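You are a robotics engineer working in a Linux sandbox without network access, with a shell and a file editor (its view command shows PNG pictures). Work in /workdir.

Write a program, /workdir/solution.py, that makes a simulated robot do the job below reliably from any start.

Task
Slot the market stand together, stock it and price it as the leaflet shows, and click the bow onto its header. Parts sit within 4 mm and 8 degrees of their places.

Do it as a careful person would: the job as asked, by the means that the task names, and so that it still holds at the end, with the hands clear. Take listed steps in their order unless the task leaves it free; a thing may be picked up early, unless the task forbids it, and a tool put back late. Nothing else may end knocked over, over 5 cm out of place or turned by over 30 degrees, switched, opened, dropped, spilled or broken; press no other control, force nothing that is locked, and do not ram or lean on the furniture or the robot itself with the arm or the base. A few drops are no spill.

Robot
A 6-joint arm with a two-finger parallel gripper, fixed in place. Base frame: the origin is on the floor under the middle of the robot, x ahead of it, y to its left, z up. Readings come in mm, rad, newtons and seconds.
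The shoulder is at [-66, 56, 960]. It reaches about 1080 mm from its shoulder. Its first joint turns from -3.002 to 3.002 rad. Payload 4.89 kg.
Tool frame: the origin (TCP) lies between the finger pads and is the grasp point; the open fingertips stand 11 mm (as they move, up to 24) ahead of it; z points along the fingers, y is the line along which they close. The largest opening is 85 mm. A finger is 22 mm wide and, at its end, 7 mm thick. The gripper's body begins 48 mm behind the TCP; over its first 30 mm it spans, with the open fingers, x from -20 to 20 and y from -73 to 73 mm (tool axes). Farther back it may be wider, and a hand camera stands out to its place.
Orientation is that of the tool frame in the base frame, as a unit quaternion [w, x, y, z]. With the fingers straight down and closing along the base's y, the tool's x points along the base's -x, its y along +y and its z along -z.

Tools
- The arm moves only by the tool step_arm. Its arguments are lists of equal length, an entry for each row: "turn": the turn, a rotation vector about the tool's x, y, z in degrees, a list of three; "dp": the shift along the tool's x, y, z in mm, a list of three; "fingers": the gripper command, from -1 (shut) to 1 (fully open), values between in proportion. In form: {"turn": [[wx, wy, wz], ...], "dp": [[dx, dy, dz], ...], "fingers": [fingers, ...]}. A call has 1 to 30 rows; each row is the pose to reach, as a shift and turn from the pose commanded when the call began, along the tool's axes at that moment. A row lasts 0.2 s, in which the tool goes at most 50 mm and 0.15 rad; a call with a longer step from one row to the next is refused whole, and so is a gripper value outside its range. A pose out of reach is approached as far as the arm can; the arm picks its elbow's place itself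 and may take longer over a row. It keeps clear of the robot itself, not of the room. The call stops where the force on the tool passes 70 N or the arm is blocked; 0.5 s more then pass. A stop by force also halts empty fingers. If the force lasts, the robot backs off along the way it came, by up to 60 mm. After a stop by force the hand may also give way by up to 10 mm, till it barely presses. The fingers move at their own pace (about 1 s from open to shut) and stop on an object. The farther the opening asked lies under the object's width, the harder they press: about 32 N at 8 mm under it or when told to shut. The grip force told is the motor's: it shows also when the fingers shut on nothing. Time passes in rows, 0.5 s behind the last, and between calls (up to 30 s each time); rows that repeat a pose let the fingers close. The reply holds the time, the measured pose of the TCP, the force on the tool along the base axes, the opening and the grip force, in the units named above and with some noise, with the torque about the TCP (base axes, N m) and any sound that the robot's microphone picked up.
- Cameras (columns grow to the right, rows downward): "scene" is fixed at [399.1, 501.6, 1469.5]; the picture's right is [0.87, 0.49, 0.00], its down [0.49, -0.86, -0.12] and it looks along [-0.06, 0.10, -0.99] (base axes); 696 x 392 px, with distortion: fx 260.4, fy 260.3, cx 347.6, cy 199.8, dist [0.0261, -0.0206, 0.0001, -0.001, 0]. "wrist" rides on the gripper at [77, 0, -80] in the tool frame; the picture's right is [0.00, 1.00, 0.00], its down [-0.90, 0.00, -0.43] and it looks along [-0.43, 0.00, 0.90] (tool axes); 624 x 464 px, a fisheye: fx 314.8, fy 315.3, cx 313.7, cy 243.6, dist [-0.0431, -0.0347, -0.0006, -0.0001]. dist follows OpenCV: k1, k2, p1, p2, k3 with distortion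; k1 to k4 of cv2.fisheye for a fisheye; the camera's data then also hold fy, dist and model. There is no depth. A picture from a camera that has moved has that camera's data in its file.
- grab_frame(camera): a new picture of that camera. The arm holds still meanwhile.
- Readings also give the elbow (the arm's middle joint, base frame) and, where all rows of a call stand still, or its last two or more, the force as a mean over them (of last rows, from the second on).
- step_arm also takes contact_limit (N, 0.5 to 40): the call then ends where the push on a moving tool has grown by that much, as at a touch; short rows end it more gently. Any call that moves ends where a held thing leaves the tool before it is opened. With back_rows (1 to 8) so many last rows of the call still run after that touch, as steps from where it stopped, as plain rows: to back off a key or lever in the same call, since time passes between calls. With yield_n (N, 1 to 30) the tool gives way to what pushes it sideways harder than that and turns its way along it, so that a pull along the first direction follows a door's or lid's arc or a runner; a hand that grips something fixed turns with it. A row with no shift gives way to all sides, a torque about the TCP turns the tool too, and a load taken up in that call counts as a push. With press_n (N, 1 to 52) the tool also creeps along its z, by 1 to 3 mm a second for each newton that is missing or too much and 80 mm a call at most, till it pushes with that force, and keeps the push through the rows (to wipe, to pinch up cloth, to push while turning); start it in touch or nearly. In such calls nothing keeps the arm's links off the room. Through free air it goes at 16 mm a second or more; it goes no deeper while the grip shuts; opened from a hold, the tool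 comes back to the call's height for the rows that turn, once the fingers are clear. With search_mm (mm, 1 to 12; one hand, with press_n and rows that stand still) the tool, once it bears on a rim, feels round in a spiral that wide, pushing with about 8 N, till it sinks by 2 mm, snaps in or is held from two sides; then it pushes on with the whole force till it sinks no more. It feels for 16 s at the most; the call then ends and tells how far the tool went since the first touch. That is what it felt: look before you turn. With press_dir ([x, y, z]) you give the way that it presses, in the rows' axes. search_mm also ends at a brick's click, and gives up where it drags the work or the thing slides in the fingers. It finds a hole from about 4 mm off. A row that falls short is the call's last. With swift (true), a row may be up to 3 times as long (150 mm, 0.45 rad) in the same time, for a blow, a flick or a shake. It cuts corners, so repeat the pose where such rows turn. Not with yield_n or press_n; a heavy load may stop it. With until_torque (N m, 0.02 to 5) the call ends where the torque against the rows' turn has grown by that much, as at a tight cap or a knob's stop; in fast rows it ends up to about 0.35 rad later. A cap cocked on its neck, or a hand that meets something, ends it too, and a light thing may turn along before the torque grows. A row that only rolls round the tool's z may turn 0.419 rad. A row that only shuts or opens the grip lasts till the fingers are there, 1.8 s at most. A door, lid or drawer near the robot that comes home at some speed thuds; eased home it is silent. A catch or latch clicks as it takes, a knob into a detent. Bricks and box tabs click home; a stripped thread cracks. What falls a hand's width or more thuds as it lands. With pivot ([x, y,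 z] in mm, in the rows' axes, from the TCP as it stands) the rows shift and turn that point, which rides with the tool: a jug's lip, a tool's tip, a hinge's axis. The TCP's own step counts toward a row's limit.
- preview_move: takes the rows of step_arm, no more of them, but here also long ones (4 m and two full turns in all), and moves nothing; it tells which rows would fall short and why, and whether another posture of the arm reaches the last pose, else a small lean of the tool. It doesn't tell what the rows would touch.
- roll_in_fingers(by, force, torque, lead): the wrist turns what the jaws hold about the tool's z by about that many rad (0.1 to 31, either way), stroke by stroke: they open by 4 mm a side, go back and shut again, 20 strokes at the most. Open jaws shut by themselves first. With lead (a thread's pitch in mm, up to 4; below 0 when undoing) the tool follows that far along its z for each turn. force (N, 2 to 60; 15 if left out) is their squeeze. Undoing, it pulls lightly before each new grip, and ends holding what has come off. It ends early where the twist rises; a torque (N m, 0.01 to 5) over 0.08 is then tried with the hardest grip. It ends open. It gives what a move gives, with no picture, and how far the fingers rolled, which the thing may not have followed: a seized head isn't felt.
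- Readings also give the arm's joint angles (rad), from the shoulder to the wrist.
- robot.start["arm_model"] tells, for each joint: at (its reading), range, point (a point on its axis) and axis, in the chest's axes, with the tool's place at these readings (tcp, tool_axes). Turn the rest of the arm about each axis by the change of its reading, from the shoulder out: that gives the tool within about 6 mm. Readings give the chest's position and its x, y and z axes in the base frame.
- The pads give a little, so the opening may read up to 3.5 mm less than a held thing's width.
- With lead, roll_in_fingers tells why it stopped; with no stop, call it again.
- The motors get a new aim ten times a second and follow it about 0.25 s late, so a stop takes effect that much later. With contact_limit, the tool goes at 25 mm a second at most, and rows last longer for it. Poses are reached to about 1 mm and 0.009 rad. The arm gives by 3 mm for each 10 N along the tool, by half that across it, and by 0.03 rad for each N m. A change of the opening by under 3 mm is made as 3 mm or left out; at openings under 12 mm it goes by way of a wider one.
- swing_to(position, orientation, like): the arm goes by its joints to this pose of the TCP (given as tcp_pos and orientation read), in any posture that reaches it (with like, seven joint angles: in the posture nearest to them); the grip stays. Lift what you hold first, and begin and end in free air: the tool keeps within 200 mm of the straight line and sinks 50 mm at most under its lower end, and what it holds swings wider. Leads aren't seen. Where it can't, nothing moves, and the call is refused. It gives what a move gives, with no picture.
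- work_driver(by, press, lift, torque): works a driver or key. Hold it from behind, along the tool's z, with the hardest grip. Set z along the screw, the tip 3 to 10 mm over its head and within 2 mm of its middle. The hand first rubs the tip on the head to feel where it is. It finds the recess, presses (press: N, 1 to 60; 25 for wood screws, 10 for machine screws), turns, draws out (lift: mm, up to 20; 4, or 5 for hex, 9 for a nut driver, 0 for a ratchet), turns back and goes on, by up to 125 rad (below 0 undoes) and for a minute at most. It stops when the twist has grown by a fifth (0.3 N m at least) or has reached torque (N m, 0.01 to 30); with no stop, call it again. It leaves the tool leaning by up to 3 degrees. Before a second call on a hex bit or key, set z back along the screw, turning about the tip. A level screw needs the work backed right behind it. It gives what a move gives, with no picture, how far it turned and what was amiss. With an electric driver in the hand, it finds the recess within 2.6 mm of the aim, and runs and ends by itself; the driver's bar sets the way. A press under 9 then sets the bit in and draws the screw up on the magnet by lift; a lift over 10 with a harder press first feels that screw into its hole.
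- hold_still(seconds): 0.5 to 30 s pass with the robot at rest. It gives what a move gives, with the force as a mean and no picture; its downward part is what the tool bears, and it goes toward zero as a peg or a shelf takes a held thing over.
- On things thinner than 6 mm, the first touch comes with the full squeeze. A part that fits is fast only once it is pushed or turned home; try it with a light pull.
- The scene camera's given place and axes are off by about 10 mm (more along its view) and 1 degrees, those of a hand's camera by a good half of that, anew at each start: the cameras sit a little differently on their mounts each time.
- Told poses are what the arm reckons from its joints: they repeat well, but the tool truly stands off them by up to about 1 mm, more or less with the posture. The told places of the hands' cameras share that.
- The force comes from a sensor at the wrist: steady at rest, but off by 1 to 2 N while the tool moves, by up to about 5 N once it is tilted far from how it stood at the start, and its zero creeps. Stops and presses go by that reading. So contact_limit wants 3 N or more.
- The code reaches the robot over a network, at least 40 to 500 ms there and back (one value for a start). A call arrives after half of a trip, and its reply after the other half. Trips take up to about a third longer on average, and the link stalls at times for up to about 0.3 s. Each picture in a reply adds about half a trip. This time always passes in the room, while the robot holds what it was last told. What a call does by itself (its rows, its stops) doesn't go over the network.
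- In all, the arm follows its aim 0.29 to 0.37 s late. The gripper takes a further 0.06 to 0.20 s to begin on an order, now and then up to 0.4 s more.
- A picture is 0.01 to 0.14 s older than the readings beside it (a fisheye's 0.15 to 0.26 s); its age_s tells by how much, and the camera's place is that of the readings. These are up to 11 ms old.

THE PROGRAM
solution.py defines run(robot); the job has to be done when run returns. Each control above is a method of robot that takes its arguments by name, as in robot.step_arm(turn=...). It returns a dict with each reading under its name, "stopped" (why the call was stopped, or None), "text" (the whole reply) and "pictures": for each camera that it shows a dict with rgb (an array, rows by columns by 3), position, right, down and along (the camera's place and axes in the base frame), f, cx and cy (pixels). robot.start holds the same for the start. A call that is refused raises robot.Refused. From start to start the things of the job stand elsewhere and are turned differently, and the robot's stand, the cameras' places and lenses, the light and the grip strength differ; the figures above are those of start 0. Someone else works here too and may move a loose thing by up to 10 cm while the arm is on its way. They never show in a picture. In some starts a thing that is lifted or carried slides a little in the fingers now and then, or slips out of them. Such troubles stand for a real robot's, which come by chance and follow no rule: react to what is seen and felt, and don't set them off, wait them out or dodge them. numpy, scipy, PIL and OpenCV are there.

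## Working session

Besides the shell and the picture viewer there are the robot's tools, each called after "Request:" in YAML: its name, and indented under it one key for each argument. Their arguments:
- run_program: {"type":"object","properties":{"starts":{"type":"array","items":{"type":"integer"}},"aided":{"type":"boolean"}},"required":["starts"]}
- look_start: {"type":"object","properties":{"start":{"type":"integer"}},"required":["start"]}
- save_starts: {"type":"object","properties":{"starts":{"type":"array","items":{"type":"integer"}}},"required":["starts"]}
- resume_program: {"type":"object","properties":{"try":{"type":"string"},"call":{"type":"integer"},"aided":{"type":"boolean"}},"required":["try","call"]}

Start 0 reads:
time: 0.0
tcp_pos: [128.5, 486.8, 1088.9]
orientation: [0.0, 0.001, 1.0, 0.0]
wrist_force: [0.0, 0.0, 0.0]
moment: [0.0, 0.0, 0.0]
grip_width: 85.2
finger_force: 0.0
joint angles: [1.155, -0.035, 0.0, 1.744, 1.707, 1.571, 1.155]
elbow: [47.2, -11.1, 1384.8]
chest position: [0.0, 0.1, 960.0]
chest axes: [[1.0, 0.0, 0.0], [0.0, 1.0, 0.0], [0.0, 0.0, 1.0]]
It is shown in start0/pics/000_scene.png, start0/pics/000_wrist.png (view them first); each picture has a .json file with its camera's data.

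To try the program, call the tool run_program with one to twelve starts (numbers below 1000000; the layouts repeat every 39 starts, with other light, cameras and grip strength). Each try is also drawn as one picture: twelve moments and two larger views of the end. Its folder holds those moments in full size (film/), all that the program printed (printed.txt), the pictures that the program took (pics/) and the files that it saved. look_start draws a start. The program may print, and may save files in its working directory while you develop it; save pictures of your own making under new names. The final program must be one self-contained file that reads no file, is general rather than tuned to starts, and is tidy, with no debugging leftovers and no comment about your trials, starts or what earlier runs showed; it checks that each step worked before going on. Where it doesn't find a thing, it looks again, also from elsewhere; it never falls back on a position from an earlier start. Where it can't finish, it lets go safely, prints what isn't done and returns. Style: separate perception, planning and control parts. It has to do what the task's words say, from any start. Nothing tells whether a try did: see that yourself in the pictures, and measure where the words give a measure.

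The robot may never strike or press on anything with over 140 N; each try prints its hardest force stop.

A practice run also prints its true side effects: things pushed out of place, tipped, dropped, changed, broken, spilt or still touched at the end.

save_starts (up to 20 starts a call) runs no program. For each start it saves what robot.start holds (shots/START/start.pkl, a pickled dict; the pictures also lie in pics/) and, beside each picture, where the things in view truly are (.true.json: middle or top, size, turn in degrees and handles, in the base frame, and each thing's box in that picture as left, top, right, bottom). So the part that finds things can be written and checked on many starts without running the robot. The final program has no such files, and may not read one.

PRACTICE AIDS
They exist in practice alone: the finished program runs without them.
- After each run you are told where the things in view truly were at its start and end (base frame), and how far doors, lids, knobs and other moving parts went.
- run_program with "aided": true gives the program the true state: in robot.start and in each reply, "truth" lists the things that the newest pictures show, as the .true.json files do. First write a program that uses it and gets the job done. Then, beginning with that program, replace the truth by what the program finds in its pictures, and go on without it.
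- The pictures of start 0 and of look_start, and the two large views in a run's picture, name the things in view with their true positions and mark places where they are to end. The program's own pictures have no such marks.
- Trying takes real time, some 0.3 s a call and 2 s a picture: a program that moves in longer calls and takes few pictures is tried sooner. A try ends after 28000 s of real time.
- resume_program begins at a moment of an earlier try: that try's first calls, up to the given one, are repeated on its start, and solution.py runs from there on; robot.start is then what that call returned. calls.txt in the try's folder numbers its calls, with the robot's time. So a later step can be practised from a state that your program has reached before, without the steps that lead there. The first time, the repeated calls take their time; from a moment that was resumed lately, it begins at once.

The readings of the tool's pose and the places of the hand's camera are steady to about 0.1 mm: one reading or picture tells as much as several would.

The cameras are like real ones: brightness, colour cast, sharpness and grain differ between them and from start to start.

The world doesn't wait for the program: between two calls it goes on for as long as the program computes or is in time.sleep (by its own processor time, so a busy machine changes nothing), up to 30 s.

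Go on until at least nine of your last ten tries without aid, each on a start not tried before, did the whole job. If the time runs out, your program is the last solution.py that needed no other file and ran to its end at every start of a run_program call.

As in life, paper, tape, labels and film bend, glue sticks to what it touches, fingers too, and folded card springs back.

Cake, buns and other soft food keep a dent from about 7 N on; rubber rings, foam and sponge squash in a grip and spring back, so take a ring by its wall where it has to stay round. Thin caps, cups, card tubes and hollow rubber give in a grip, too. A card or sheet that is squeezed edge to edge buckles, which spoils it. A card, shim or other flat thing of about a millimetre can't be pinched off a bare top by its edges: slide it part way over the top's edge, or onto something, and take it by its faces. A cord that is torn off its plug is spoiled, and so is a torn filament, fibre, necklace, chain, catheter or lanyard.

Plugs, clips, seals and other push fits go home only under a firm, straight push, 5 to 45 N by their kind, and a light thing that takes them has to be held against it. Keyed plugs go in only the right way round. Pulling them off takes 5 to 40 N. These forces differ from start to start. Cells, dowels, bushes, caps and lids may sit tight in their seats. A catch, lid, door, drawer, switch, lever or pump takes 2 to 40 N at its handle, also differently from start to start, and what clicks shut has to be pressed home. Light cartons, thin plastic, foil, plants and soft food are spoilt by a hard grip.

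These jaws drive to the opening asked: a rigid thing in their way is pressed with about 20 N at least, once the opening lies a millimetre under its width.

```bash
cd /workdir; ls -laR . | head -50; cat start0/pics/*.json; nproc; free -g; python3 -c "import cv2, scipy, numpy; print(cv2.__version__, scipy.__version__, numpy.__version__)"
```

```text
.:
total 16
drwxr-xr-x  4 agent agent 4096 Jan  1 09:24 .
drwxr-xr-x 22 root  root  4096 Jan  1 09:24 ..
drwxr-xr-x  2 agent agent 4096 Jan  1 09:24 pics
drwxr-xr-x  3 agent agent 4096 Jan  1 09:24 start0

./pics:
total 8
drwxr-xr-x 2 agent agent 4096 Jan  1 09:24 .
drwxr-xr-x 4 agent agent 4096 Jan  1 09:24 ..

./start0:
total 12
drwxr-xr-x 3 agent agent 4096 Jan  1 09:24 .
drwxr-xr-x 4 agent agent 4096 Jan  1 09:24 ..
drwxr-xr-x 2 agent agent 4096 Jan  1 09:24 pics

./start0/pics:
total 856
drwxr-xr-x 2 agent agent   4096 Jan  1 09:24 .
drwxr-xr-x 3 agent agent   4096 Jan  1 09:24 ..
-rw-r--r-- 1 agent agent    273 Jan  1  1970 000_scene.json
-rw-r--r-- 1 agent agent 428940 Jan  1  1970 000_scene.png
-rw-r--r-- 1 agent agent    271 Jan  1  1970 000_wrist.json
-rw-r--r-- 1 agent agent 427997 Jan  1  1970 000_wrist.png
{"position": [399.1, 501.6, 1469.5], "right": [0.8709, 0.4915, 0.0], "down": [0.4879, -0.8646, -0.1202], "along": [-0.0591, 0.1047, -0.9927], "f": 260.4, "cx": 347.6, "cy": 199.8, "fy": 260.3, "dist": [0.0261, -0.0206, 0.0001, -0.001, 0], "model": "radial", "age_s": 0.083}{"position": [52.0, 487.6, 1169.8], "right": [0.0016, 1.0, -0.0002], "down": [0.903, -0.0013, 0.4296], "along": [0.4296, -0.0008, -0.903], "f": 314.8, "cx": 313.7, "cy": 243.6, "fy": 315.3, "dist": [-0.0431, -0.0347, -0.0006, -0.0001], "model": "fisheye", "age_s": 0.238}2
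               total        used        free      shared  buff/cache   available
Mem:               3           0           3           0           0           3
Swap:              0           0           0
4.12.0 1.16.1 2.3.5
```

View /workdir/start0/pics/000_scene.png

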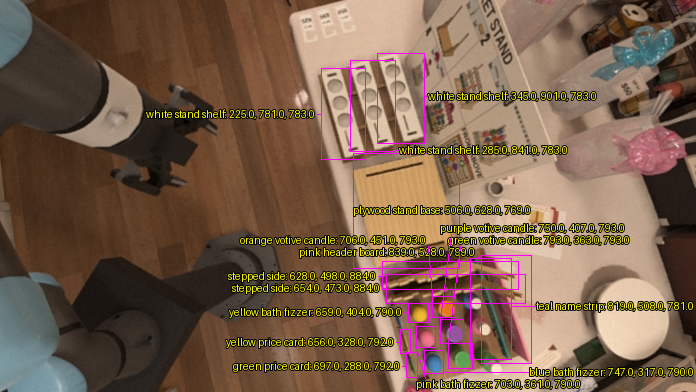

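View /workdir/start0/pics/000_wrist.png

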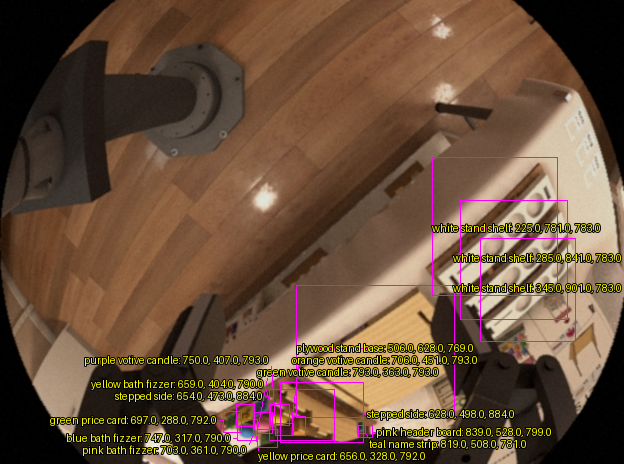

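Request:
save_starts:
  starts: [0,1,2,3,4,5,6,7,8,9,10,11,12,13,14,15,16,17,18,19]

```text
shots/0: start.pkl, pics/000_scene.true.json, pics/000_wrist.true.json
shots/1: start.pkl, pics/000_scene.true.json, pics/000_wrist.true.json
shots/2: start.pkl, pics/000_scene.true.json, pics/000_wrist.true.json
shots/3: start.pkl, pics/000_scene.true.json, pics/000_wrist.true.json
shots/4: start.pkl, pics/000_scene.true.json, pics/000_wrist.true.json
shots/5: start.pkl, pics/000_scene.true.json, pics/000_wrist.true.json
shots/6: start.pkl, pics/000_scene.true.json, pics/000_wrist.true.json
shots/7: start.pkl, pics/000_scene.true.json, pics/000_wrist.true.json
shots/8: start.pkl, pics/000_scene.true.json, pics/000_wrist.true.json
shots/9: start.pkl, pics/000_scene.true.json, pics/000_wrist.true.json
shots/10: start.pkl, pics/000_scene.true.json, pics/000_wrist.true.json
shots/11: start.pkl, pics/000_scene.true.json, pics/000_wrist.true.json
shots/12: start.pkl, pics/000_scene.true.json, pics/000_wrist.true.json
shots/13: start.pkl, pics/000_scene.true.json, pics/000_wrist.true.json
shots/14: start.pkl, pics/000_scene.true.json, pics/000_wrist.true.json
shots/15: start.pkl, pics/000_scene.true.json, pics/000_wrist.true.json
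shots/16: start.pkl, pics/000_scene.true.json, pics/000_wrist.true.json
shots/17: start.pkl, pics/000_scene.true.json, pics/000_wrist.true.json
shots/18: start.pkl, pics/000_scene.true.json, pics/000_wrist.true.json
shots/19: start.pkl, pics/000_scene.true.json, pics/000_wrist.true.json
```

Request:
look_start:
  start: 1

```text
time: 0.0
tcp_pos: [488.7, 364.6, 1016.7]
orientation: [0.0, 0.0, 1.0, 0.0]
wrist_force: [0.0, 0.0, 0.0]
moment: [0.0, 0.0, 0.0]
grip_width: 85.1
finger_force: 0.0
joint angles: [0.464, 0.173, 0.0, 1.709, 1.881, 1.571, 0.466]
elbow: [122.0, 39.0, 1378.8]
chest position: [-0.2, -0.1, 960.1]
chest axes: [[1.0, 0.0, 0.0], [0.0, 1.0, 0.0], [0.0, 0.0, 1.0]]
pictures: runs/002_start1/pics/000_scene.png, runs/002_start1/pics/000_wrist.png
```

```bash
cd /workdir; ls -R shots/0 runs; cat shots/0/pics/000_scene.true.json | python3 -m json.tool --compact; python3 -c "
import pickle
d=pickle.load(open('shots/0/start.pkl','rb'))
for k,v in d.items():
    if k!='pictures': print(k,':',v)
for c,p in d['pictures'].items():
    print(c,{k:(v if k!='rgb' else v.shape) for k,v in p.items()})
"
```

```text
runs:
002_start1

runs/002_start1:
pics

runs/002_start1/pics:
000_scene.json
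000_scene.png
000_wrist.json
000_wrist.png

shots/0:
pics
start.pkl

shots/0/pics:
000_scene.json
000_scene.png
000_scene.true.json
000_wrist.json
000_wrist.png
000_wrist.true.json
{"time_s":0.0,"things":[{"name":"plywood stand base","centre":[506.0,628.0,769.0],"size":[270.0,232.0,18.0],"yaw":-48.0,"tilt":0,"foot_top_z":[760.0,778.0],"box":[353,153,459,268]},{"name":"stepped side","centre":[628.0,498.0,884.0],"size":[6.0,227.0,231.0],"yaw":-45.0,"tilt":0,"foot_top_z":[768.0,999.0],"box":[382,261,518,289]},{"name":"stepped side","centre":[654.0,473.0,884.0],"size":[6.0,227.0,231.0],"yaw":-45.0,"tilt":0,"foot_top_z":[768.0,999.0],"box":[386,274,525,303]},{"name":"pink header board","centre":[839.0,528.0,799.0],"size":[256.0,6.0,62.0],"yaw":-45.0,"tilt":0,"foot_top_z":[768.0,830.0],"box":[481,255,531,363]},{"name":"teal name strip","centre":[819.0,508.0,781.0],"size":[256.0,6.0,26.0],"yaw":-45.0,"tilt":0,"foot_top_z":[768.0,794.0],"box":[470,258,511,359]},{"name":"white stand shelf","centre":[225.0,781.0,783.0],"size":[256.0,56.0,14.0],"yaw":-45.0,"tilt":0,"foot_top_z":[776.0,790.0],"box":[321,68,365,159]},{"name":"pink bath fizzer","centre":[703.0,361.0,790.0],"size":[40.0,40.0,44.0],"yaw":-45.0,"tilt":0,"foot_top_z":[768.0,812.0],"box":[416,326,435,347]},{"name":"blue bath fizzer","centre":[747.0,317.0,790.0],"size":[40.0,40.0,44.0],"yaw":-45.0,"tilt":0,"foot_top_z":[768.0,812.0],"box":[424,350,443,373]},{"name":"yellow bath fizzer","centre":[659.0,404.0,790.0],"size":[40.0,40.0,44.0],"yaw":-45.0,"tilt":0,"foot_top_z":[768.0,812.0],"box":[408,303,428,322]},{"name":"yellow price card","centre":[656.0,328.0,792.0],"size":[44.0,2.0,48.0],"yaw":-45.0,"tilt":3,"foot_top_z":[768.0,816.0],"box":[400,329,410,353]},{"name":"white stand shelf","centre":[285.0,841.0,783.0],"size":[256.0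,56.0,14.0],"yaw":-45.0,"tilt":0,"foot_top_z":[776.0,790.0],"box":[350,60,395,151]},{"name":"green votive candle","centre":[793.0,363.0,793.0],"size":[40.0,40.0,50.0],"yaw":-45.0,"tilt":0,"foot_top_z":[768.0,818.0],"box":[448,343,472,368]},{"name":"orange votive candle","centre":[706.0,451.0,793.0],"size":[40.0,40.0,50.0],"yaw":-45.0,"tilt":0,"foot_top_z":[768.0,818.0],"box":[432,296,455,317]},{"name":"purple votive candle","centre":[750.0,407.0,793.0],"size":[40.0,40.0,50.0],"yaw":-45.0,"tilt":0,"foot_top_z":[768.0,818.0],"box":[440,319,463,343]},{"name":"green price card","centre":[697.0,288.0,792.0],"size":[44.0,2.0,48.0],"yaw":-45.0,"tilt":3,"foot_top_z":[768.0,816.0],"box":[406,352,417,377]},{"name":"white stand shelf","centre":[345.0,901.0,783.0],"size":[256.0,56.0,14.0],"yaw":-45.0,"tilt":0,"foot_top_z":[776.0,790.0],"box":[377,53,424,143]}]}
stopped : None
text : time: 0.0
tcp_pos: [128.5, 486.8, 1088.9]
orientation: [0.0, 0.001, 1.0, 0.0]
wrist_force: [0.0, 0.0, 0.0]
moment: [0.0, 0.0, 0.0]
grip_width: 85.2
finger_force: 0.0
joint angles: [1.155, -0.035, 0.0, 1.744, 1.707, 1.571, 1.155]
elbow: [47.2, -11.1, 1384.8]
chest position: [0.0, 0.1, 960.0]
chest axes: [[1.0, 0.0, 0.0], [0.0, 1.0, 0.0], [0.0, 0.0, 1.0]]
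time : 0.0
tcp_pos : [128.5, 486.8, 1088.9]
orientation : [0.0, 0.001, 1.0, 0.0]
wrist_force : [0.0, 0.0, 0.0]
moment : [0.0, 0.0, 0.0]
grip_width : 85.2
finger_force : 0.0
joint angles : [1.155, -0.035, 0.0, 1.744, 1.707, 1.571, 1.155]
elbow : [47.2, -11.1, 1384.8]
chest position : [0.0, 0.1, 960.0]
chest axes : [[1.0, 0.0, 0.0], [0.0, 1.0, 0.0], [0.0, 0.0, 1.0]]
arm_model : {'at': [1.15471, -0.0356, 0.0, 1.74358, 1.70728, 1.57027, 1.15558], 'range': [[-2.96706, 2.96706], [-1.65806, 1.95477], [0.0, 0.0], [0.03491, 2.86234], [-1.15192, 4.76475], [-2.96706, 2.96706], [-3.05433, 3.05433]], 'point': [[60.0, 0.0, 0.0], [-66.2, 55.8, 0.0], [-66.2, 55.8, 0.0], [47.5, -11.0, 424.7], [204.4, 344.2, 371.2], [88.3, 395.5, 371.2], [128.6, 486.9, 271.1]], 'axis': [[0.0, 0.0, 1.0], [-0.9147, 0.4042, 0.0], [0.0, 0.0, 0.0], [-0.9147, 0.4042, 0.0], [0.9147, -0.4042, 0.0], [-0.4042, -0.9147, 0.0006], [-0.0008, -0.0004, -1.0]], 'slides': [False, False, False, False, False, False, False], 'tcp': [128.5, 486.9, 129.0], 'tool_axes': [[-1.0, 0.0009, 0.0008], [0.0009, 1.0, -0.0004], [-0.0008, -0.0004, -1.0]]}
scene {'position': array([ 399.1,  501.6, 1469.5]), 'right': array([0.8709, 0.4915, 0.    ]), 'down': array([ 0.4879, -0.8646, -0.1202]), 'along': array([-0.0591,  0.1047, -0.9927]), 'f': 260.4, 'cx': 347.6, 'cy': 199.8, 'fy': 260.3, 'dist': array([ 0.0261, -0.0206,  0.0001, -0.001 ,  0.    ]), 'model': 'radial', 'age_s': 0.083, 'rgb': (392, 696, 3)}
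wrist {'position': array([  52. ,  487.6, 1169.8]), 'right': array([ 1.6e-03,  1.0e+00, -2.0e-04]), 'down': array([ 0.903 , -0.0013,  0.4296]), 'along': array([ 4.296e-01, -8.000e-04, -9.030e-01]), 'f': 314.8, 'cx': 313.7, 'cy': 243.6, 'fy': 315.3, 'dist': array([-0.0431, -0.0347, -0.0006, -0.0001]), 'model': 'fisheye', 'age_s': 0.238, 'rgb': (464, 624, 3)}
```

View /workdir/runs/002_start1/pics/000_scene.png

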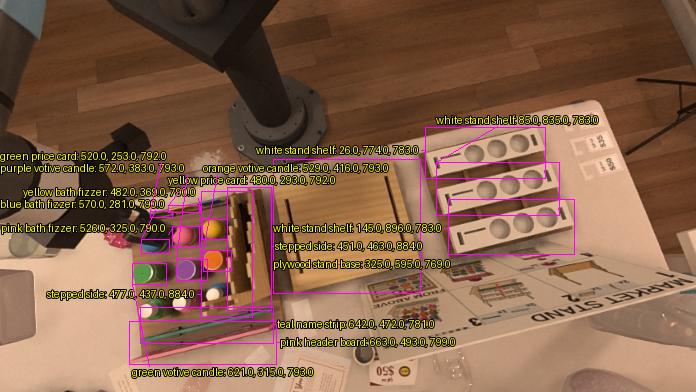

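View /workdir/runs/002_start1/pics/000_wrist.png

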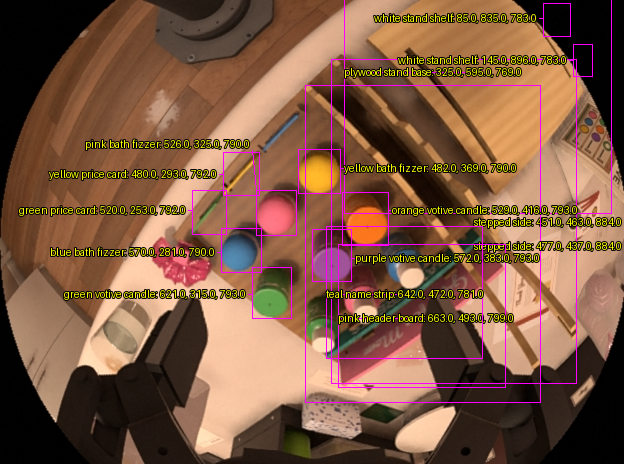

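```bash
cd /workdir; mkdir -p view; python3 -c "
import pickle, json, numpy as np, cv2
ims=[]
for s in range(20):
    d=pickle.load(open(f'shots/{s}/start.pkl','rb'))
    ims.append(d['pictures']['scene']['rgb'][:,:,::-1])
    t=json.load(open(f'shots/{s}/pics/000_scene.true.json'))['things']
    print(s,'tcp',d['tcp_pos'],'cam',d['pictures']['scene']['position'],'chest',d['chest position'], d['arm_model']['point'][1], d['pictures']['scene']['f'],d['pictures']['wrist']['f'],d['pictures']['wrist']['rgb'].shape, d['pictures']['wrist']['model'])
    for x in t:
        if 'base' in x['name'] or 'bow' in x['name'] or 'header' in x['name'] : print('    ',x['name'],x['centre'],x['size'],x['yaw'])
for k in range(0,20,6):
    r=ims[k:k+6]
    while len(r)<6: r.append(ims[0]*0)
    cv2.imwrite(f'view/scenes{k}.png',np.vstack([np.hstack(r[i:i+2]) for i in (0,2,4)]))
"
```

```text
0 tcp [128.5, 486.8, 1088.9] cam [ 399.1  501.6 1469.5] chest [0.0, 0.1, 960.0] [-66.2, 55.8, 0.0] 260.4 314.8 (464, 624, 3) fisheye
     plywood stand base [506.0, 628.0, 769.0] [270.0, 232.0, 18.0] -48.0
     pink header board [839.0, 528.0, 799.0] [256.0, 6.0, 62.0] -45.0
1 tcp [488.7, 364.6, 1016.7] cam [ 397.2  648.3 1469.7] chest [-0.2, -0.1, 960.1] [-1.9, 123.4, 0.0] 318.2 314.8 (464, 624, 3) fisheye
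     plywood stand base [325.0, 595.0, 769.0] [270.0, 232.0, 18.0] -44.0
     pink header board [663.0, 493.0, 799.0] [256.0, 6.0, 62.0] -45.0
2 tcp [493.0, 266.3, 1050.6] cam [ 399.3  497.2 1469.6] chest [0.2, 0.1, 960.1] [21.2, 132.4, 0.0] 266.8 314.8 (464, 624, 3) fisheye
     plywood stand base [315.0, 663.0, 769.0] [270.0, 232.0, 18.0] -39.0
     pink header board [662.0, 567.0, 799.0] [256.0, 6.0, 62.0] -39.0
3 tcp [350.3, 512.8, 1056.3] cam [  58.1 -488.6 1478.8] chest [0.1, -0.1, 959.9] [-41.5, 93.5, 0.0] 331.1 314.8 (464, 624, 3) fisheye
     plywood stand base [444.0, 542.0, 769.0] [270.0, 232.0, 18.0] -40.0
     pink header board [770.0, 434.0, 799.0] [256.0, 6.0, 62.0] -44.0
4 tcp [536.6, 48.1, 1092.3] cam [  54.5  656.2 1471.5] chest [0.0, -0.1, 960.0] [85.2, 135.7, 0.0] 260.4 314.8 (464, 624, 3) fisheye
     plywood stand base [272.0, 629.0, 769.0] [270.0, 232.0, 18.0] -46.0
     pink header board [627.0, 528.0, 799.0] [256.0, 6.0, 62.0] -45.0
5 tcp [14.4, 437.5, 1098.7] cam [ 401.1  507.3 1471.4] chest [0.1, -0.0, 959.8] [-75.1, 28.2, 0.0] 260.4 314.8 (464, 624, 3) fisheye
     plywood stand base [365.0, 700.0, 769.0] [270.0, 232.0, 18.0] -45.0
     pink header board [701.0, 596.0, 799.0] [256.0, 6.0, 62.0] -40.0
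6 tcp [0.0, 487.0, 1030.4] cam [ 219.6  503.  1469.7] chest [-0.0, -0.2, 960.0] [-76.4, 21.2, 0.0] 279.8 314.8 (464, 624, 3) fisheye
     plywood stand base [332.0, 672.0, 769.0] [270.0, 232.0, 18.0] -45.0
     pink header board [679.0, 552.0, 799.0] [256.0, 6.0, 62.0] -47.0
7 tcp [97.6, 466.7, 1106.2] cam [ 400.5  499.9 1309.4] chest [-0.1, 0.1, 960.0] [-68.6, 50.0, 0.0] 260.4 314.8 (464, 624, 3) fisheye
     plywood stand base [314.0, 671.0, 769.0] [270.0, 232.0, 18.0] -43.0
     pink header board [650.0, 556.0, 799.0] [256.0, 6.0, 62.0] -42.0
8 tcp [436.4, 342.8, 1097.3] cam [ 404.6  507.3 1472.1] chest [0.2, 0.0, 960.0] [-2.8, 122.9, 0.0] 260.4 314.8 (464, 624, 3) fisheye
     plywood stand base [465.0, 653.0, 769.0] [270.0, 232.0, 18.0] -43.0
     pink header board [812.0, 558.0, 799.0] [256.0, 6.0, 62.0] -46.0
9 tcp [422.8, 255.5, 1095.2] cam [ 397.   497.7 1464.1] chest [-0.1, 0.1, 960.0] [18.4, 131.6, 0.0] 312.5 314.8 (464, 624, 3) fisheye
     plywood stand base [290.0, 683.0, 769.0] [270.0, 232.0, 18.0] -46.0
     pink header board [629.0, 595.0, 799.0] [256.0, 6.0, 62.0] -42.0
10 tcp [516.8, -91.6, 1010.5] cam [ 402.1  494.6 1470.4] chest [-0.1, 0.1, 960.0] [125.1, 121.7, 0.0] 260.4 314.8 (464, 624, 3) fisheye
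     plywood stand base [492.0, 622.0, 769.0] [270.0, 232.0, 18.0] -47.0
     pink header board [839.0, 529.0, 799.0] [256.0, 6.0, 62.0] -45.0
11 tcp [421.7, 433.9, 1080.6] cam [ 396.3  647.8 1470. ] chest [0.1, 0.0, 960.1] [-22.0, 111.0, 0.0] 264.9 314.8 (464, 624, 3) fisheye
     plywood stand base [368.0, 707.0, 769.0] [270.0, 232.0, 18.0] -45.0
     pink header board [705.0, 571.0, 799.0] [256.0, 6.0, 62.0] -46.0
12 tcp [282.5, 529.6, 1018.0] cam [ 401.9  650.1 1469.5] chest [0.1, -0.1, 959.9] [-51.2, 81.7, 0.0] 266.2 314.8 (464, 624, 3) fisheye
     plywood stand base [367.0, 637.0, 769.0] [270.0, 232.0, 18.0] -45.0
     pink header board [698.0, 525.0, 799.0] [256.0, 6.0, 62.0] -41.0
13 tcp [534.3, 169.2, 1038.9] cam [  56.5  499.3 1470.9] chest [-0.0, -0.1, 960.0] [49.8, 137.6, 0.0] 275.9 314.8 (464, 624, 3) fisheye
     plywood stand base [402.0, 646.0, 769.0] [270.0, 232.0, 18.0] -42.0
     pink header board [744.0, 560.0, 799.0] [256.0, 6.0, 62.0] -44.0
14 tcp [159.4, 498.9, 1093.7] cam [ 401.8  649.5 1469.5] chest [0.0, 0.0, 960.0] [-63.4, 61.7, 0.0] 260.4 314.8 (464, 624, 3) fisheye
     plywood stand base [399.0, 659.0, 769.0] [270.0, 232.0, 18.0] -45.0
     pink header board [739.0, 562.0, 799.0] [256.0, 6.0, 62.0] -47.0
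15 tcp [545.6, 341.7, 1093.7] cam [ 400.8  500.6 1469.4] chest [0.0, -0.0, 959.9] [8.2, 127.9, 0.0] 331.8 314.8 (464, 624, 3) fisheye
     plywood stand base [473.0, 672.0, 769.0] [270.0, 232.0, 18.0] -45.0
     pink header board [804.0, 564.0, 799.0] [256.0, 6.0, 62.0] -45.0
16 tcp [256.9, 509.4, 1092.4] cam [ 399.5  649.7 1469.4] chest [-0.1, -0.0, 960.1] [-52.6, 79.8, 0.0] 279.2 314.8 (464, 624, 3) fisheye
     plywood stand base [398.0, 661.0, 769.0] [270.0, 232.0, 18.0] -45.0
     pink header board [733.0, 564.0, 799.0] [256.0, 6.0, 62.0] -45.0
17 tcp [551.5, -100.7, 1094.3] cam [  58.6  649.2 1472.2] chest [0.2, -0.0, 960.1] [122.9, 122.8, 0.0] 262.4 314.8 (464, 624, 3) fisheye
     plywood stand base [401.0, 526.0, 769.0] [270.0, 232.0, 18.0] -43.0
     pink header board [734.0, 411.0, 799.0] [256.0, 6.0, 62.0] -46.0
18 tcp [256.0, 518.4, 1095.9] cam [ 403.1  504.6 1470.5] chest [0.1, -0.1, 959.9] [-53.5, 78.5, 0.0] 273.3 314.8 (464, 624, 3) fisheye
     plywood stand base [433.0, 626.0, 769.0] [270.0, 232.0, 18.0] -45.0
     pink header board [771.0, 532.0, 799.0] [256.0, 6.0, 62.0] -45.0
19 tcp [347.5, 279.7, 1031.7] cam [ 399.3  505.2 1470.3] chest [0.0, -0.0, 960.1] [2.5, 125.4, 0.0] 260.4 314.8 (464, 624, 3) fisheye
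     plywood stand base [468.0, 652.0, 769.0] [270.0, 232.0, 18.0] -47.0
     pink header board [818.0, 546.0, 799.0] [256.0, 6.0, 62.0] -48.0
```

View /workdir/view/scenes0.png

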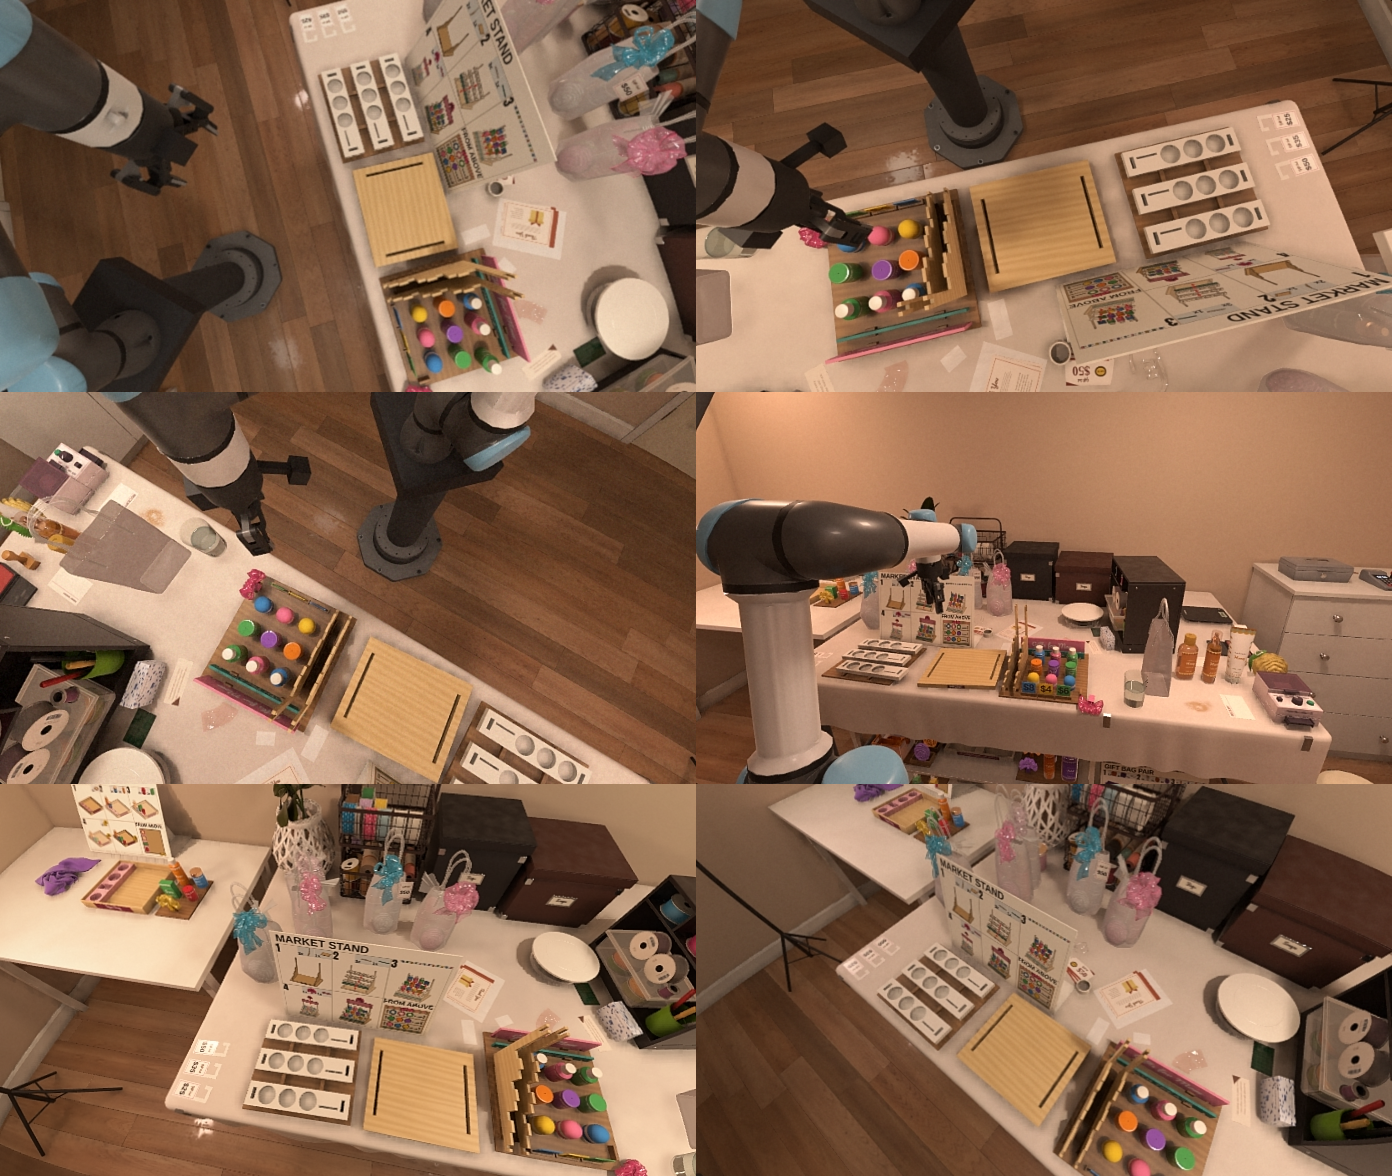

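View /workdir/view/scenes6.png

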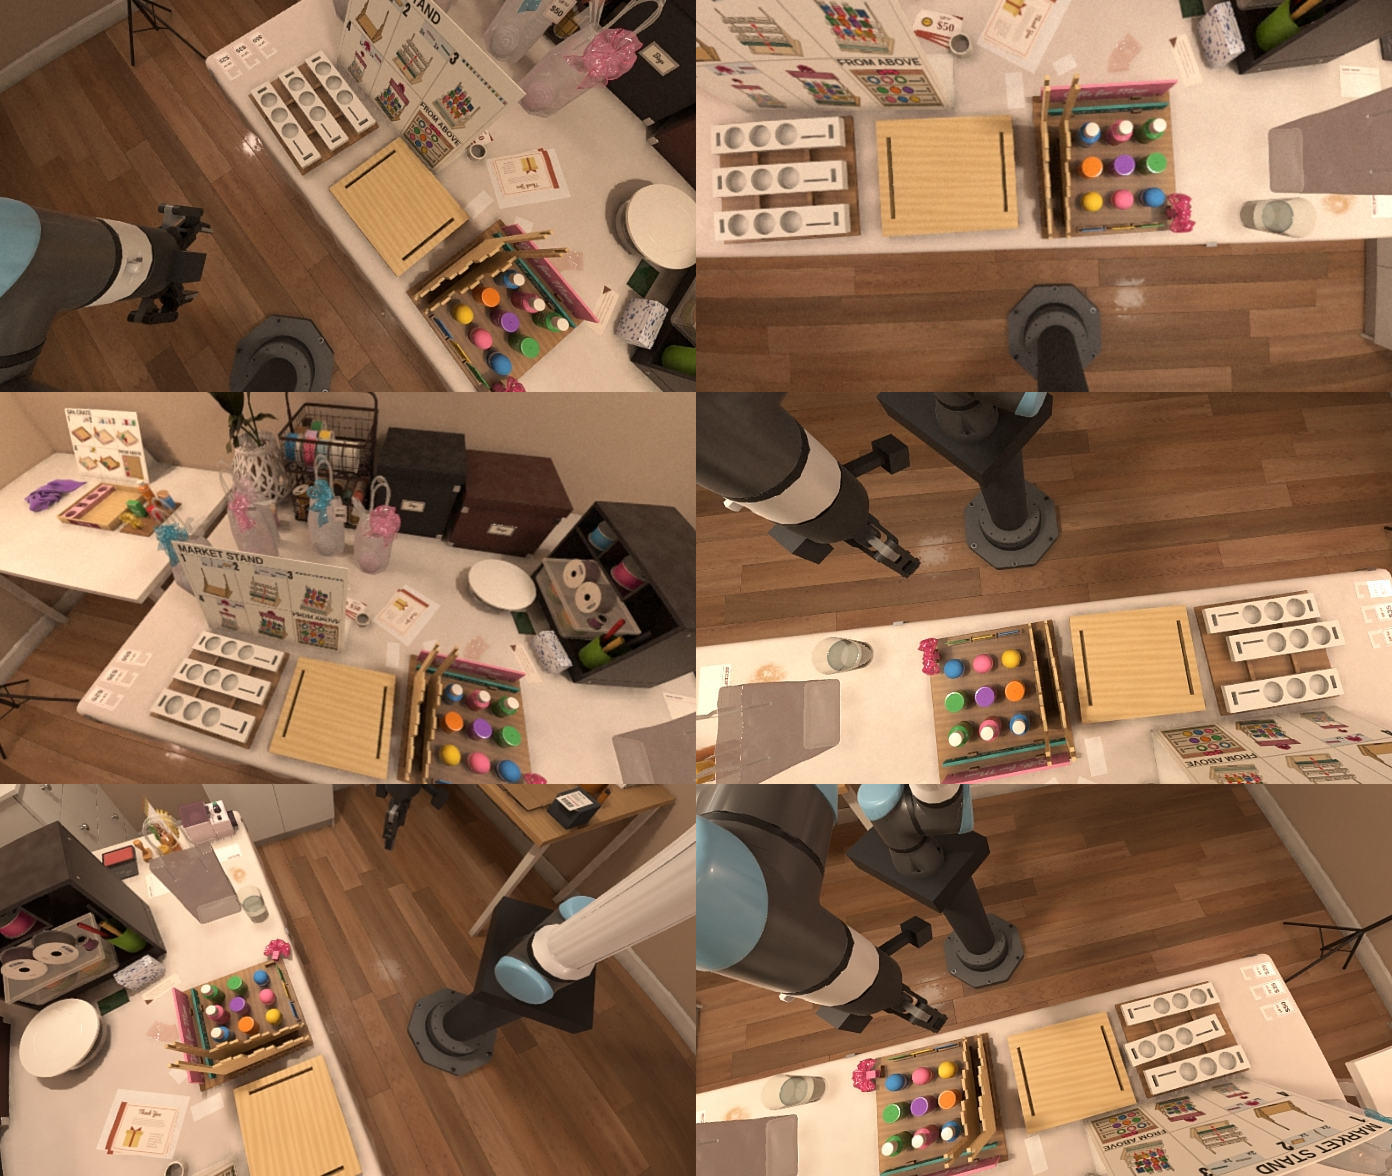

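View /workdir/view/scenes12.png

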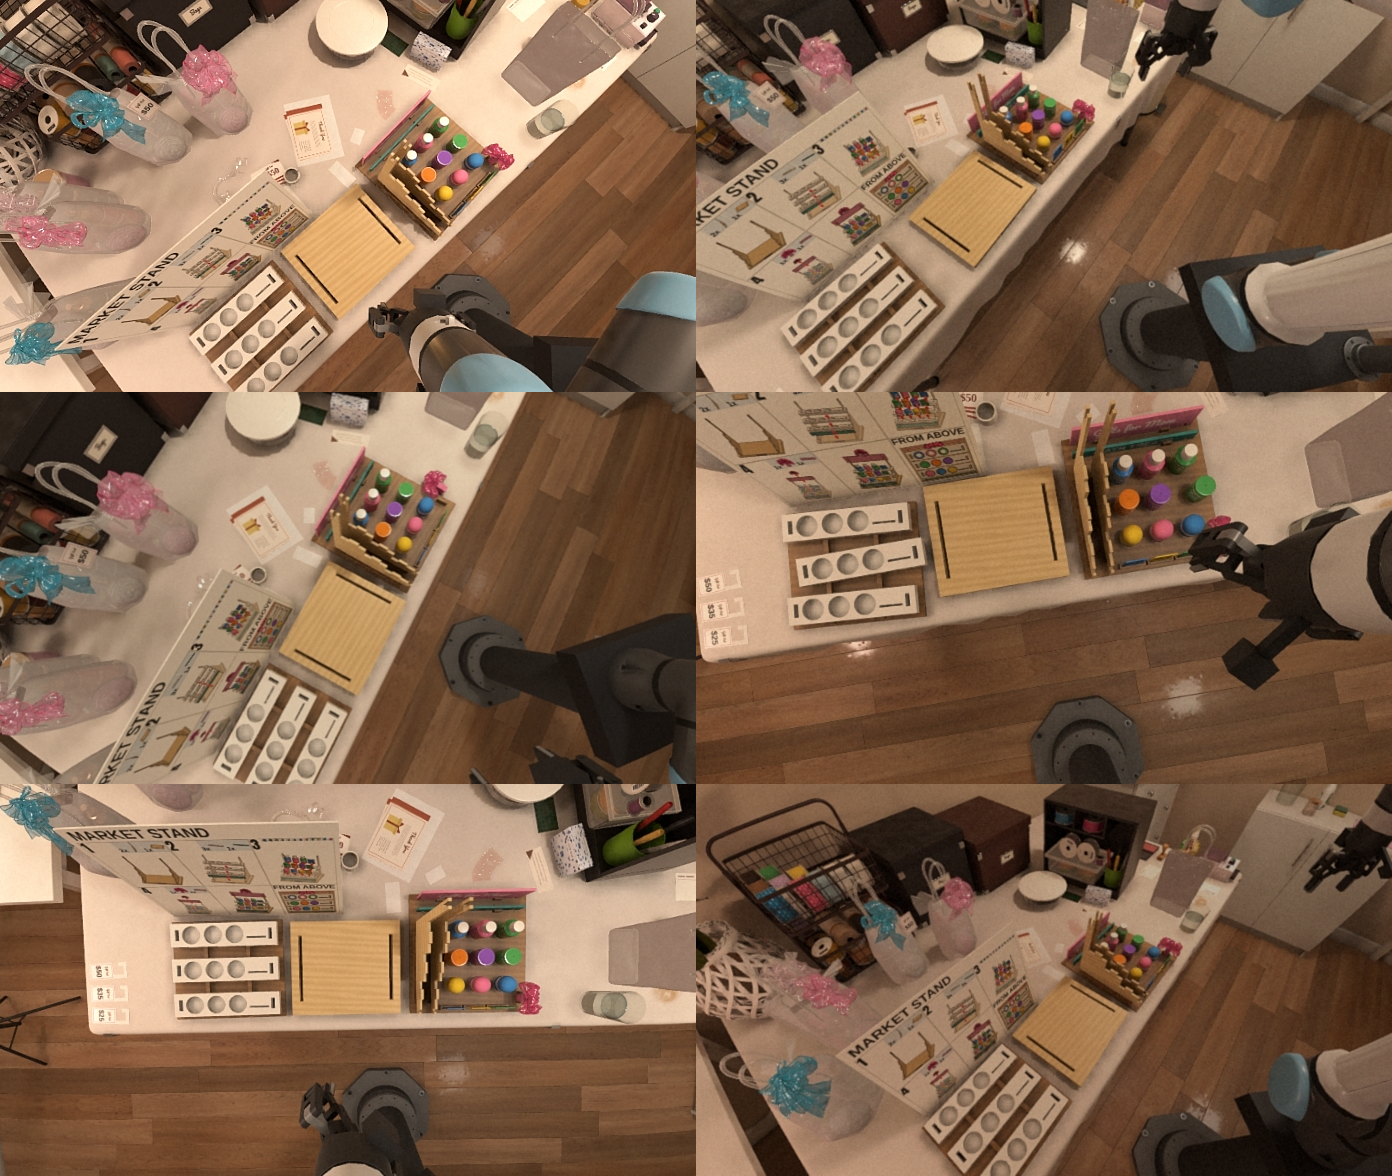

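Request:
save_starts:
  starts: [20,21,22,23,24,25,26,27,28,29,30,31,32,33,34,35,36,37,38]

```text
shots/20: start.pkl, pics/000_scene.true.json, pics/000_wrist.true.json
shots/21: start.pkl, pics/000_scene.true.json, pics/000_wrist.true.json
shots/22: start.pkl, pics/000_scene.true.json, pics/000_wrist.true.json
shots/23: start.pkl, pics/000_scene.true.json, pics/000_wrist.true.json
shots/24: start.pkl, pics/000_scene.true.json, pics/000_wrist.true.json
shots/25: start.pkl, pics/000_scene.true.json, pics/000_wrist.true.json
shots/26: start.pkl, pics/000_scene.true.json, pics/000_wrist.true.json
shots/27: start.pkl, pics/000_scene.true.json, pics/000_wrist.true.json
shots/28: start.pkl, pics/000_scene.true.json, pics/000_wrist.true.json
shots/29: start.pkl, pics/000_scene.true.json, pics/000_wrist.true.json
shots/30: start.pkl, pics/000_scene.true.json, pics/000_wrist.true.json
shots/31: start.pkl, pics/000_scene.true.json, pics/000_wrist.true.json
shots/32: start.pkl, pics/000_scene.true.json, pics/000_wrist.true.json
shots/33: start.pkl, pics/000_scene.true.json, pics/000_wrist.true.json
shots/34: start.pkl, pics/000_scene.true.json, pics/000_wrist.true.json
shots/35: start.pkl, pics/000_scene.true.json, pics/000_wrist.true.json
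shots/36: start.pkl, pics/000_scene.true.json, pics/000_wrist.true.json
shots/37: start.pkl, pics/000_scene.true.json, pics/000_wrist.true.json
shots/38: start.pkl, pics/000_scene.true.json, pics/000_wrist.true.json
```

```bash
cd /workdir; python3 -c "
import pickle, json, numpy as np, cv2
U=np.array([1,-1])/2**.5; V=np.array([1,1])/2**.5
names=set()
for s in range(39):
    t=json.load(open(f'shots/{s}/pics/000_scene.true.json'))['things']
    t2=json.load(open(f'shots/{s}/pics/000_wrist.true.json'))['things']
    seen=set(); out=[]
    for x in t+t2:
        k=(x['name'],tuple(x['centre']))
        if k in seen: continue
        seen.add(k); names.add((x['name'],tuple(x['size'])))
        if any(n in x['name'] for n in ('base','shelf','header','bow')):
            c=np.array(x['centre'][:2]); out.append('%s(%d,%d,%d)'%(x['name'].split()[-1],c@U,c@V,x['yaw']))
    print(s,len(seen),' '.join(out))
for n in sorted(names): print(n)
"
```

```text
0 16 base(-86,801,-48) board(219,966,-45) shelf(-393,711,-45) shelf(-393,796,-45) shelf(-393,881,-45)
1 16 base(-190,650,-44) board(120,817,-45) shelf(-528,565,-44) shelf(-530,650,-44) shelf(-531,736,-44)
2 16 base(-246,691,-39) board(67,869,-39) shelf(-544,618,-45) shelf(-544,702,-45) shelf(-545,788,-45)
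3 16 base(-69,697,-40) board(237,851,-44) shelf(-388,612,-49) shelf(-424,690,-48) shelf(-421,774,-48)
4 16 base(-252,637,-46) board(70,816,-45) shelf(-557,559,-43) shelf(-559,644,-43) shelf(-562,729,-43)
5 16 base(-236,753,-45) board(74,917,-40) shelf(-562,654,-46) shelf(-562,740,-46) shelf(-560,825,-46)
6 16 base(-240,709,-45) board(89,870,-47) shelf(-582,608,-48) shelf(-577,693,-48) shelf(-572,777,-48)
7 16 base(-252,696,-43) board(66,852,-42) shelf(-574,610,-43) shelf(-577,695,-43) shelf(-581,779,-43)
8 16 base(-132,790,-43) board(179,968,-46) shelf(-449,708,-48) shelf(-446,793,-48) shelf(-442,878,-48)
9 16 base(-277,688,-46) board(24,865,-42) shelf(-580,613,-43) shelf(-620,679,-43) shelf(-585,783,-43)
10 16 base(-91,787,-47) board(219,967,-45) shelf(-436,705,-40)
11 16 base(-239,760,-45) board(94,902,-46) shelf(-545,668,-45) shelf(-519,758,139) shelf(-545,837,-45)
12 16 base(-190,709,-45) board(122,864,-41) shelf(-494,618,-45) shelf(-494,702,-45) shelf(-494,787,-45)
13 16 base(-172,741,-42) board(130,922,-44) shelf(-543,655,-48) shelf(-539,740,-48) shelf(-535,825,-48)
14 16 base(-183,748,-45) board(125,919,-47) shelf(-494,667,-45) shelf(-494,752,-45) shelf(-494,838,-45)
15 16 base(-140,809,-45) board(169,967,-45) shelf(-448,705,-49) shelf(-419,789,-44) shelf(-437,874,-49)
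16 16 base(-185,748,-45) board(119,917,-45) shelf(-477,665,-44) shelf(-478,750,-44) shelf(-480,835,-44)
17 16 base(-88,655,-43) board(228,809,-46) shelf(-395,567,-45) shelf(-395,652,-45) shelf(-395,737,-45)
18 16 base(-136,748,-45) board(168,921,-45) shelf(-444,668,-45) shelf(-444,753,-45) shelf(-444,837,-45)
19 16 base(-130,791,-47) board(192,964,-48) shelf(-458,705,-46) shelf(-456,789,-46) shelf(-454,874,-46)
20 16 base(-89,809,-45) board(221,952,-42) shelf(-436,708,-44) shelf(-438,793,-44) shelf(-441,878,-44)
21 16 base(-101,702,-44) board(220,861,-44) shelf(-394,618,-45) shelf(-394,702,-45) shelf(-395,788,-45)
22 16 base(-250,654,-44) board(70,816,-45) shelf(-591,562,126) shelf(-551,643,-48) shelf(-548,729,-48)
23 16 base(-140,787,-41) board(169,967,-45) shelf(-489,717,-45) shelf(-487,801,-45) shelf(-487,886,-45)
24 16 base(-275,694,-39) board(41,871,-45) shelf(-595,618,-45) shelf(-595,702,-45) shelf(-595,787,-45)
25 16 base(-289,709,-45) board(19,866,-45) shelf(-595,618,-45) shelf(-595,702,-45) shelf(-560,775,-45)
26 16 base(-96,700,-47) board(220,866,-45) shelf(-446,613,-46) shelf(-445,698,-46) shelf(-443,784,-46)
27 16 base(-137,808,-45) board(179,957,-47) shelf(-446,717,-45) shelf(-446,802,-45) shelf(-445,888,-45)
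28 16 base(-226,696,-40) board(79,873,-45) shelf(-533,588,127) shelf(-504,713,-43) shelf(-545,788,-45)
29 16 base(-299,708,-46) board(43,857,-50) shelf(-592,605,-40) shelf(-599,690,-40) shelf(-605,774,-40)
30 16 base(-188,805,-44) board(132,971,-50) shelf(-479,704,-43) shelf(-482,789,-43) shelf(-485,873,-43)
31 16 base(-117,838,-46) board(183,1017,-45) shelf(-451,738,134) shelf(-420,840,-46) shelf(-418,924,-46)
32 16 base(-103,749,-44) board(219,917,-45) shelf(-436,642,143) shelf(-395,753,-45) shelf(-395,837,-45)
33 16 base(-145,801,-48) board(169,967,-45) shelf(-444,717,-45) shelf(-444,802,-45) shelf(-445,888,-45)
34 16 base(-140,709,-45) board(176,854,-45) shelf(-410,592,145) shelf(-445,702,-45) shelf(-444,788,-45)
35 16 base(-135,757,-46) board(183,902,-43) shelf(-421,623,-42) shelf(-436,740,-48) shelf(-432,825,-48)
36 16 base(-190,659,-45) board(133,818,-49) shelf(-494,568,-45) shelf(-494,653,-45) shelf(-494,738,-45)
37 16 base(-289,690,-50) board(31,860,-48) shelf(-594,608,-43) shelf(-597,693,-43) shelf(-601,779,-43)
38 16 base(-133,801,-42) board(186,970,-45) shelf(-447,709,-45) shelf(-446,794,-45) shelf(-477,878,135)
('blue bath fizzer', (40.0, 40.0, 44.0))
('blue mini lotion', (40.0, 40.0, 72.0))
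('green price card', (44.0, 2.0, 48.0))
('green votive candle', (40.0, 40.0, 50.0))
('orange votive candle', (40.0, 40.0, 50.0))
('pink bath fizzer', (40.0, 40.0, 44.0))
('pink header board', (256.0, 6.0, 62.0))
('pink mini lotion', (40.0, 40.0, 72.0))
('plywood stand base', (270.0, 232.0, 18.0))
('purple votive candle', (40.0, 40.0, 50.0))
('stepped side', (6.0, 227.0, 231.0))
('teal name strip', (256.0, 6.0, 26.0))
('white stand shelf', (256.0, 56.0, 14.0))
('yellow bath fizzer', (40.0, 40.0, 44.0))
('yellow price card', (44.0, 2.0, 48.0))
```

```bash
cd /workdir; mkdir -p dev; cat > dev/lib0.py <<'EOF'
import numpy as np, cv2, pickle, json, math
from scipy.spatial.transform import Rotation as Rot
U=np.array([1,-1,0])/2**.5; V=np.array([1,1,0])/2**.5; Z=np.array([0,0,1.])
def quat_R(q): return Rot.from_quat([q[1],q[2],q[3],q[0]]).as_matrix()
def R_quat(R):
    q=Rot.from_matrix(R).as_quat(); return [float(q[3]),float(q[0]),float(q[1]),float(q[2])]
def unit(v): v=np.asarray(v,float); return v/np.linalg.norm(v)
def frame(z,x):
    z=unit(z); x=unit(np.asarray(x,float)-z*(np.asarray(x,float)@z)); return np.column_stack([x,np.cross(z,x),z])
CAMP=np.array([77,0,-80.]); CAMR=np.column_stack([[0,1,0],unit([-0.903,0,-0.4296]),unit([-0.4296,0,0.903])])
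class Arm:
    def __init__(s,robot):
        s.r=robot; s.last=robot.start; s.sync(); s.f=1.0; s.n=0
    def sync(s):
        s.p=np.array(s.last['tcp_pos'],float); s.R=quat_R(s.last['orientation'])
    def rows(s,poses,f=None,**kw):
        if f is None: f=s.f
        turn=[np.degrees(Rot.from_matrix(s.R.T@R).as_rotvec()).tolist() for p,R in poses]
        dp=[(s.R.T@(p-s.p)).tolist() for p,R in poses]
        s.last=s.r.step_arm(turn=turn,dp=dp,fingers=[f]*len(poses),**kw); s.f=f
        if s.last['stopped']:
            print('STOP',s.last['stopped']); s.sync()
        else: s.p,s.R=np.array(poses[-1][0],float),poses[-1][1]
        return s.last
    def move(s,p,R=None,f=None,step=45,**kw):
        if R is None: R=s.R
        p=np.array(p,float); rv=Rot.from_matrix(s.R.T@R).as_rotvec()
        n=max(1,math.ceil(np.linalg.norm(p-s.p)/step),math.ceil(np.linalg.norm(rv)/0.14))
        poses=[(s.p+(p-s.p)*k/n,s.R@Rot.from_rotvec(rv*k/n).as_matrix()) for k in range(1,n+1)]
        for i in range(0,n,30):
            r=s.rows(poses[i:i+30],f,**kw)
            if r['stopped']: break
        return r
    def cam_pose(s,eye,target,up=Z):
        a=unit(np.array(target)-eye); d=unit(-up+a*(up@a)); C=np.column_stack([np.cross(d,a),d,a])
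        R=C@CAMR.T
        return eye-R@CAMP,R
    def grab(s,name,cam='wrist'):
        r=s.r.grab_frame(camera=cam); pickle.dump(r,open(name+'.pkl','wb'))
        cv2.imwrite(name+'.png',r['pictures'][cam]['rgb'][:,:,::-1]); return r
def truth(r,name): return [t for t in r['truth'] if name in t['name']] if isinstance(r['truth'],list) else [t for t in r['truth']['things'] if name in t['name']]
EOF
cat > dev/e1.py <<'EOF'
def run(robot):
    a=Arm(robot)
    print(robot.start.keys()); print(str(robot.start['truth'])[:500])
    b=np.array(truth(robot.start,'base')[0]['centre']); b[2]=760
    def P(u,v,z): return b+U*u+V*v+Z*z
    R0=frame(-Z,-V)
    r=a.move([a.p[0],a.p[1],1150]); print(r['text']); print(r.keys(), r.get('pictures',{}).keys())
    r=a.move(P(0,-100,390),R0); print(r['text'])
    r=a.grab('top0'); print(r['text']); print(r['truth'])
    for i,(eye,t) in enumerate([(P(-200,-200,330),P(-200,200,170)),(P(-200,-90,280),P(-200,200,170)),(P(-330,-30,280),P(-330,200,230)),(P(-200,-30,280),P(-200,200,230)),(P(-60,-30,280),P(-60,200,230)),
       (P(-60,-30,190),P(-60,180,80)),(P(-200,-30,190),P(-200,180,80)),(P(-330,-30,190),P(-330,180,80))]):
        p,R=a.cam_pose(eye,t)
        r=a.move(p,R,f=1,contact_limit=10) if False else a.move(p,R); print(i,r['tcp_pos'],p,r['joint angles'])
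        a.grab('leaf%d'%i)
EOF
cat dev/lib0.py dev/e1.py > solution.py
```

```text
(no output)
```

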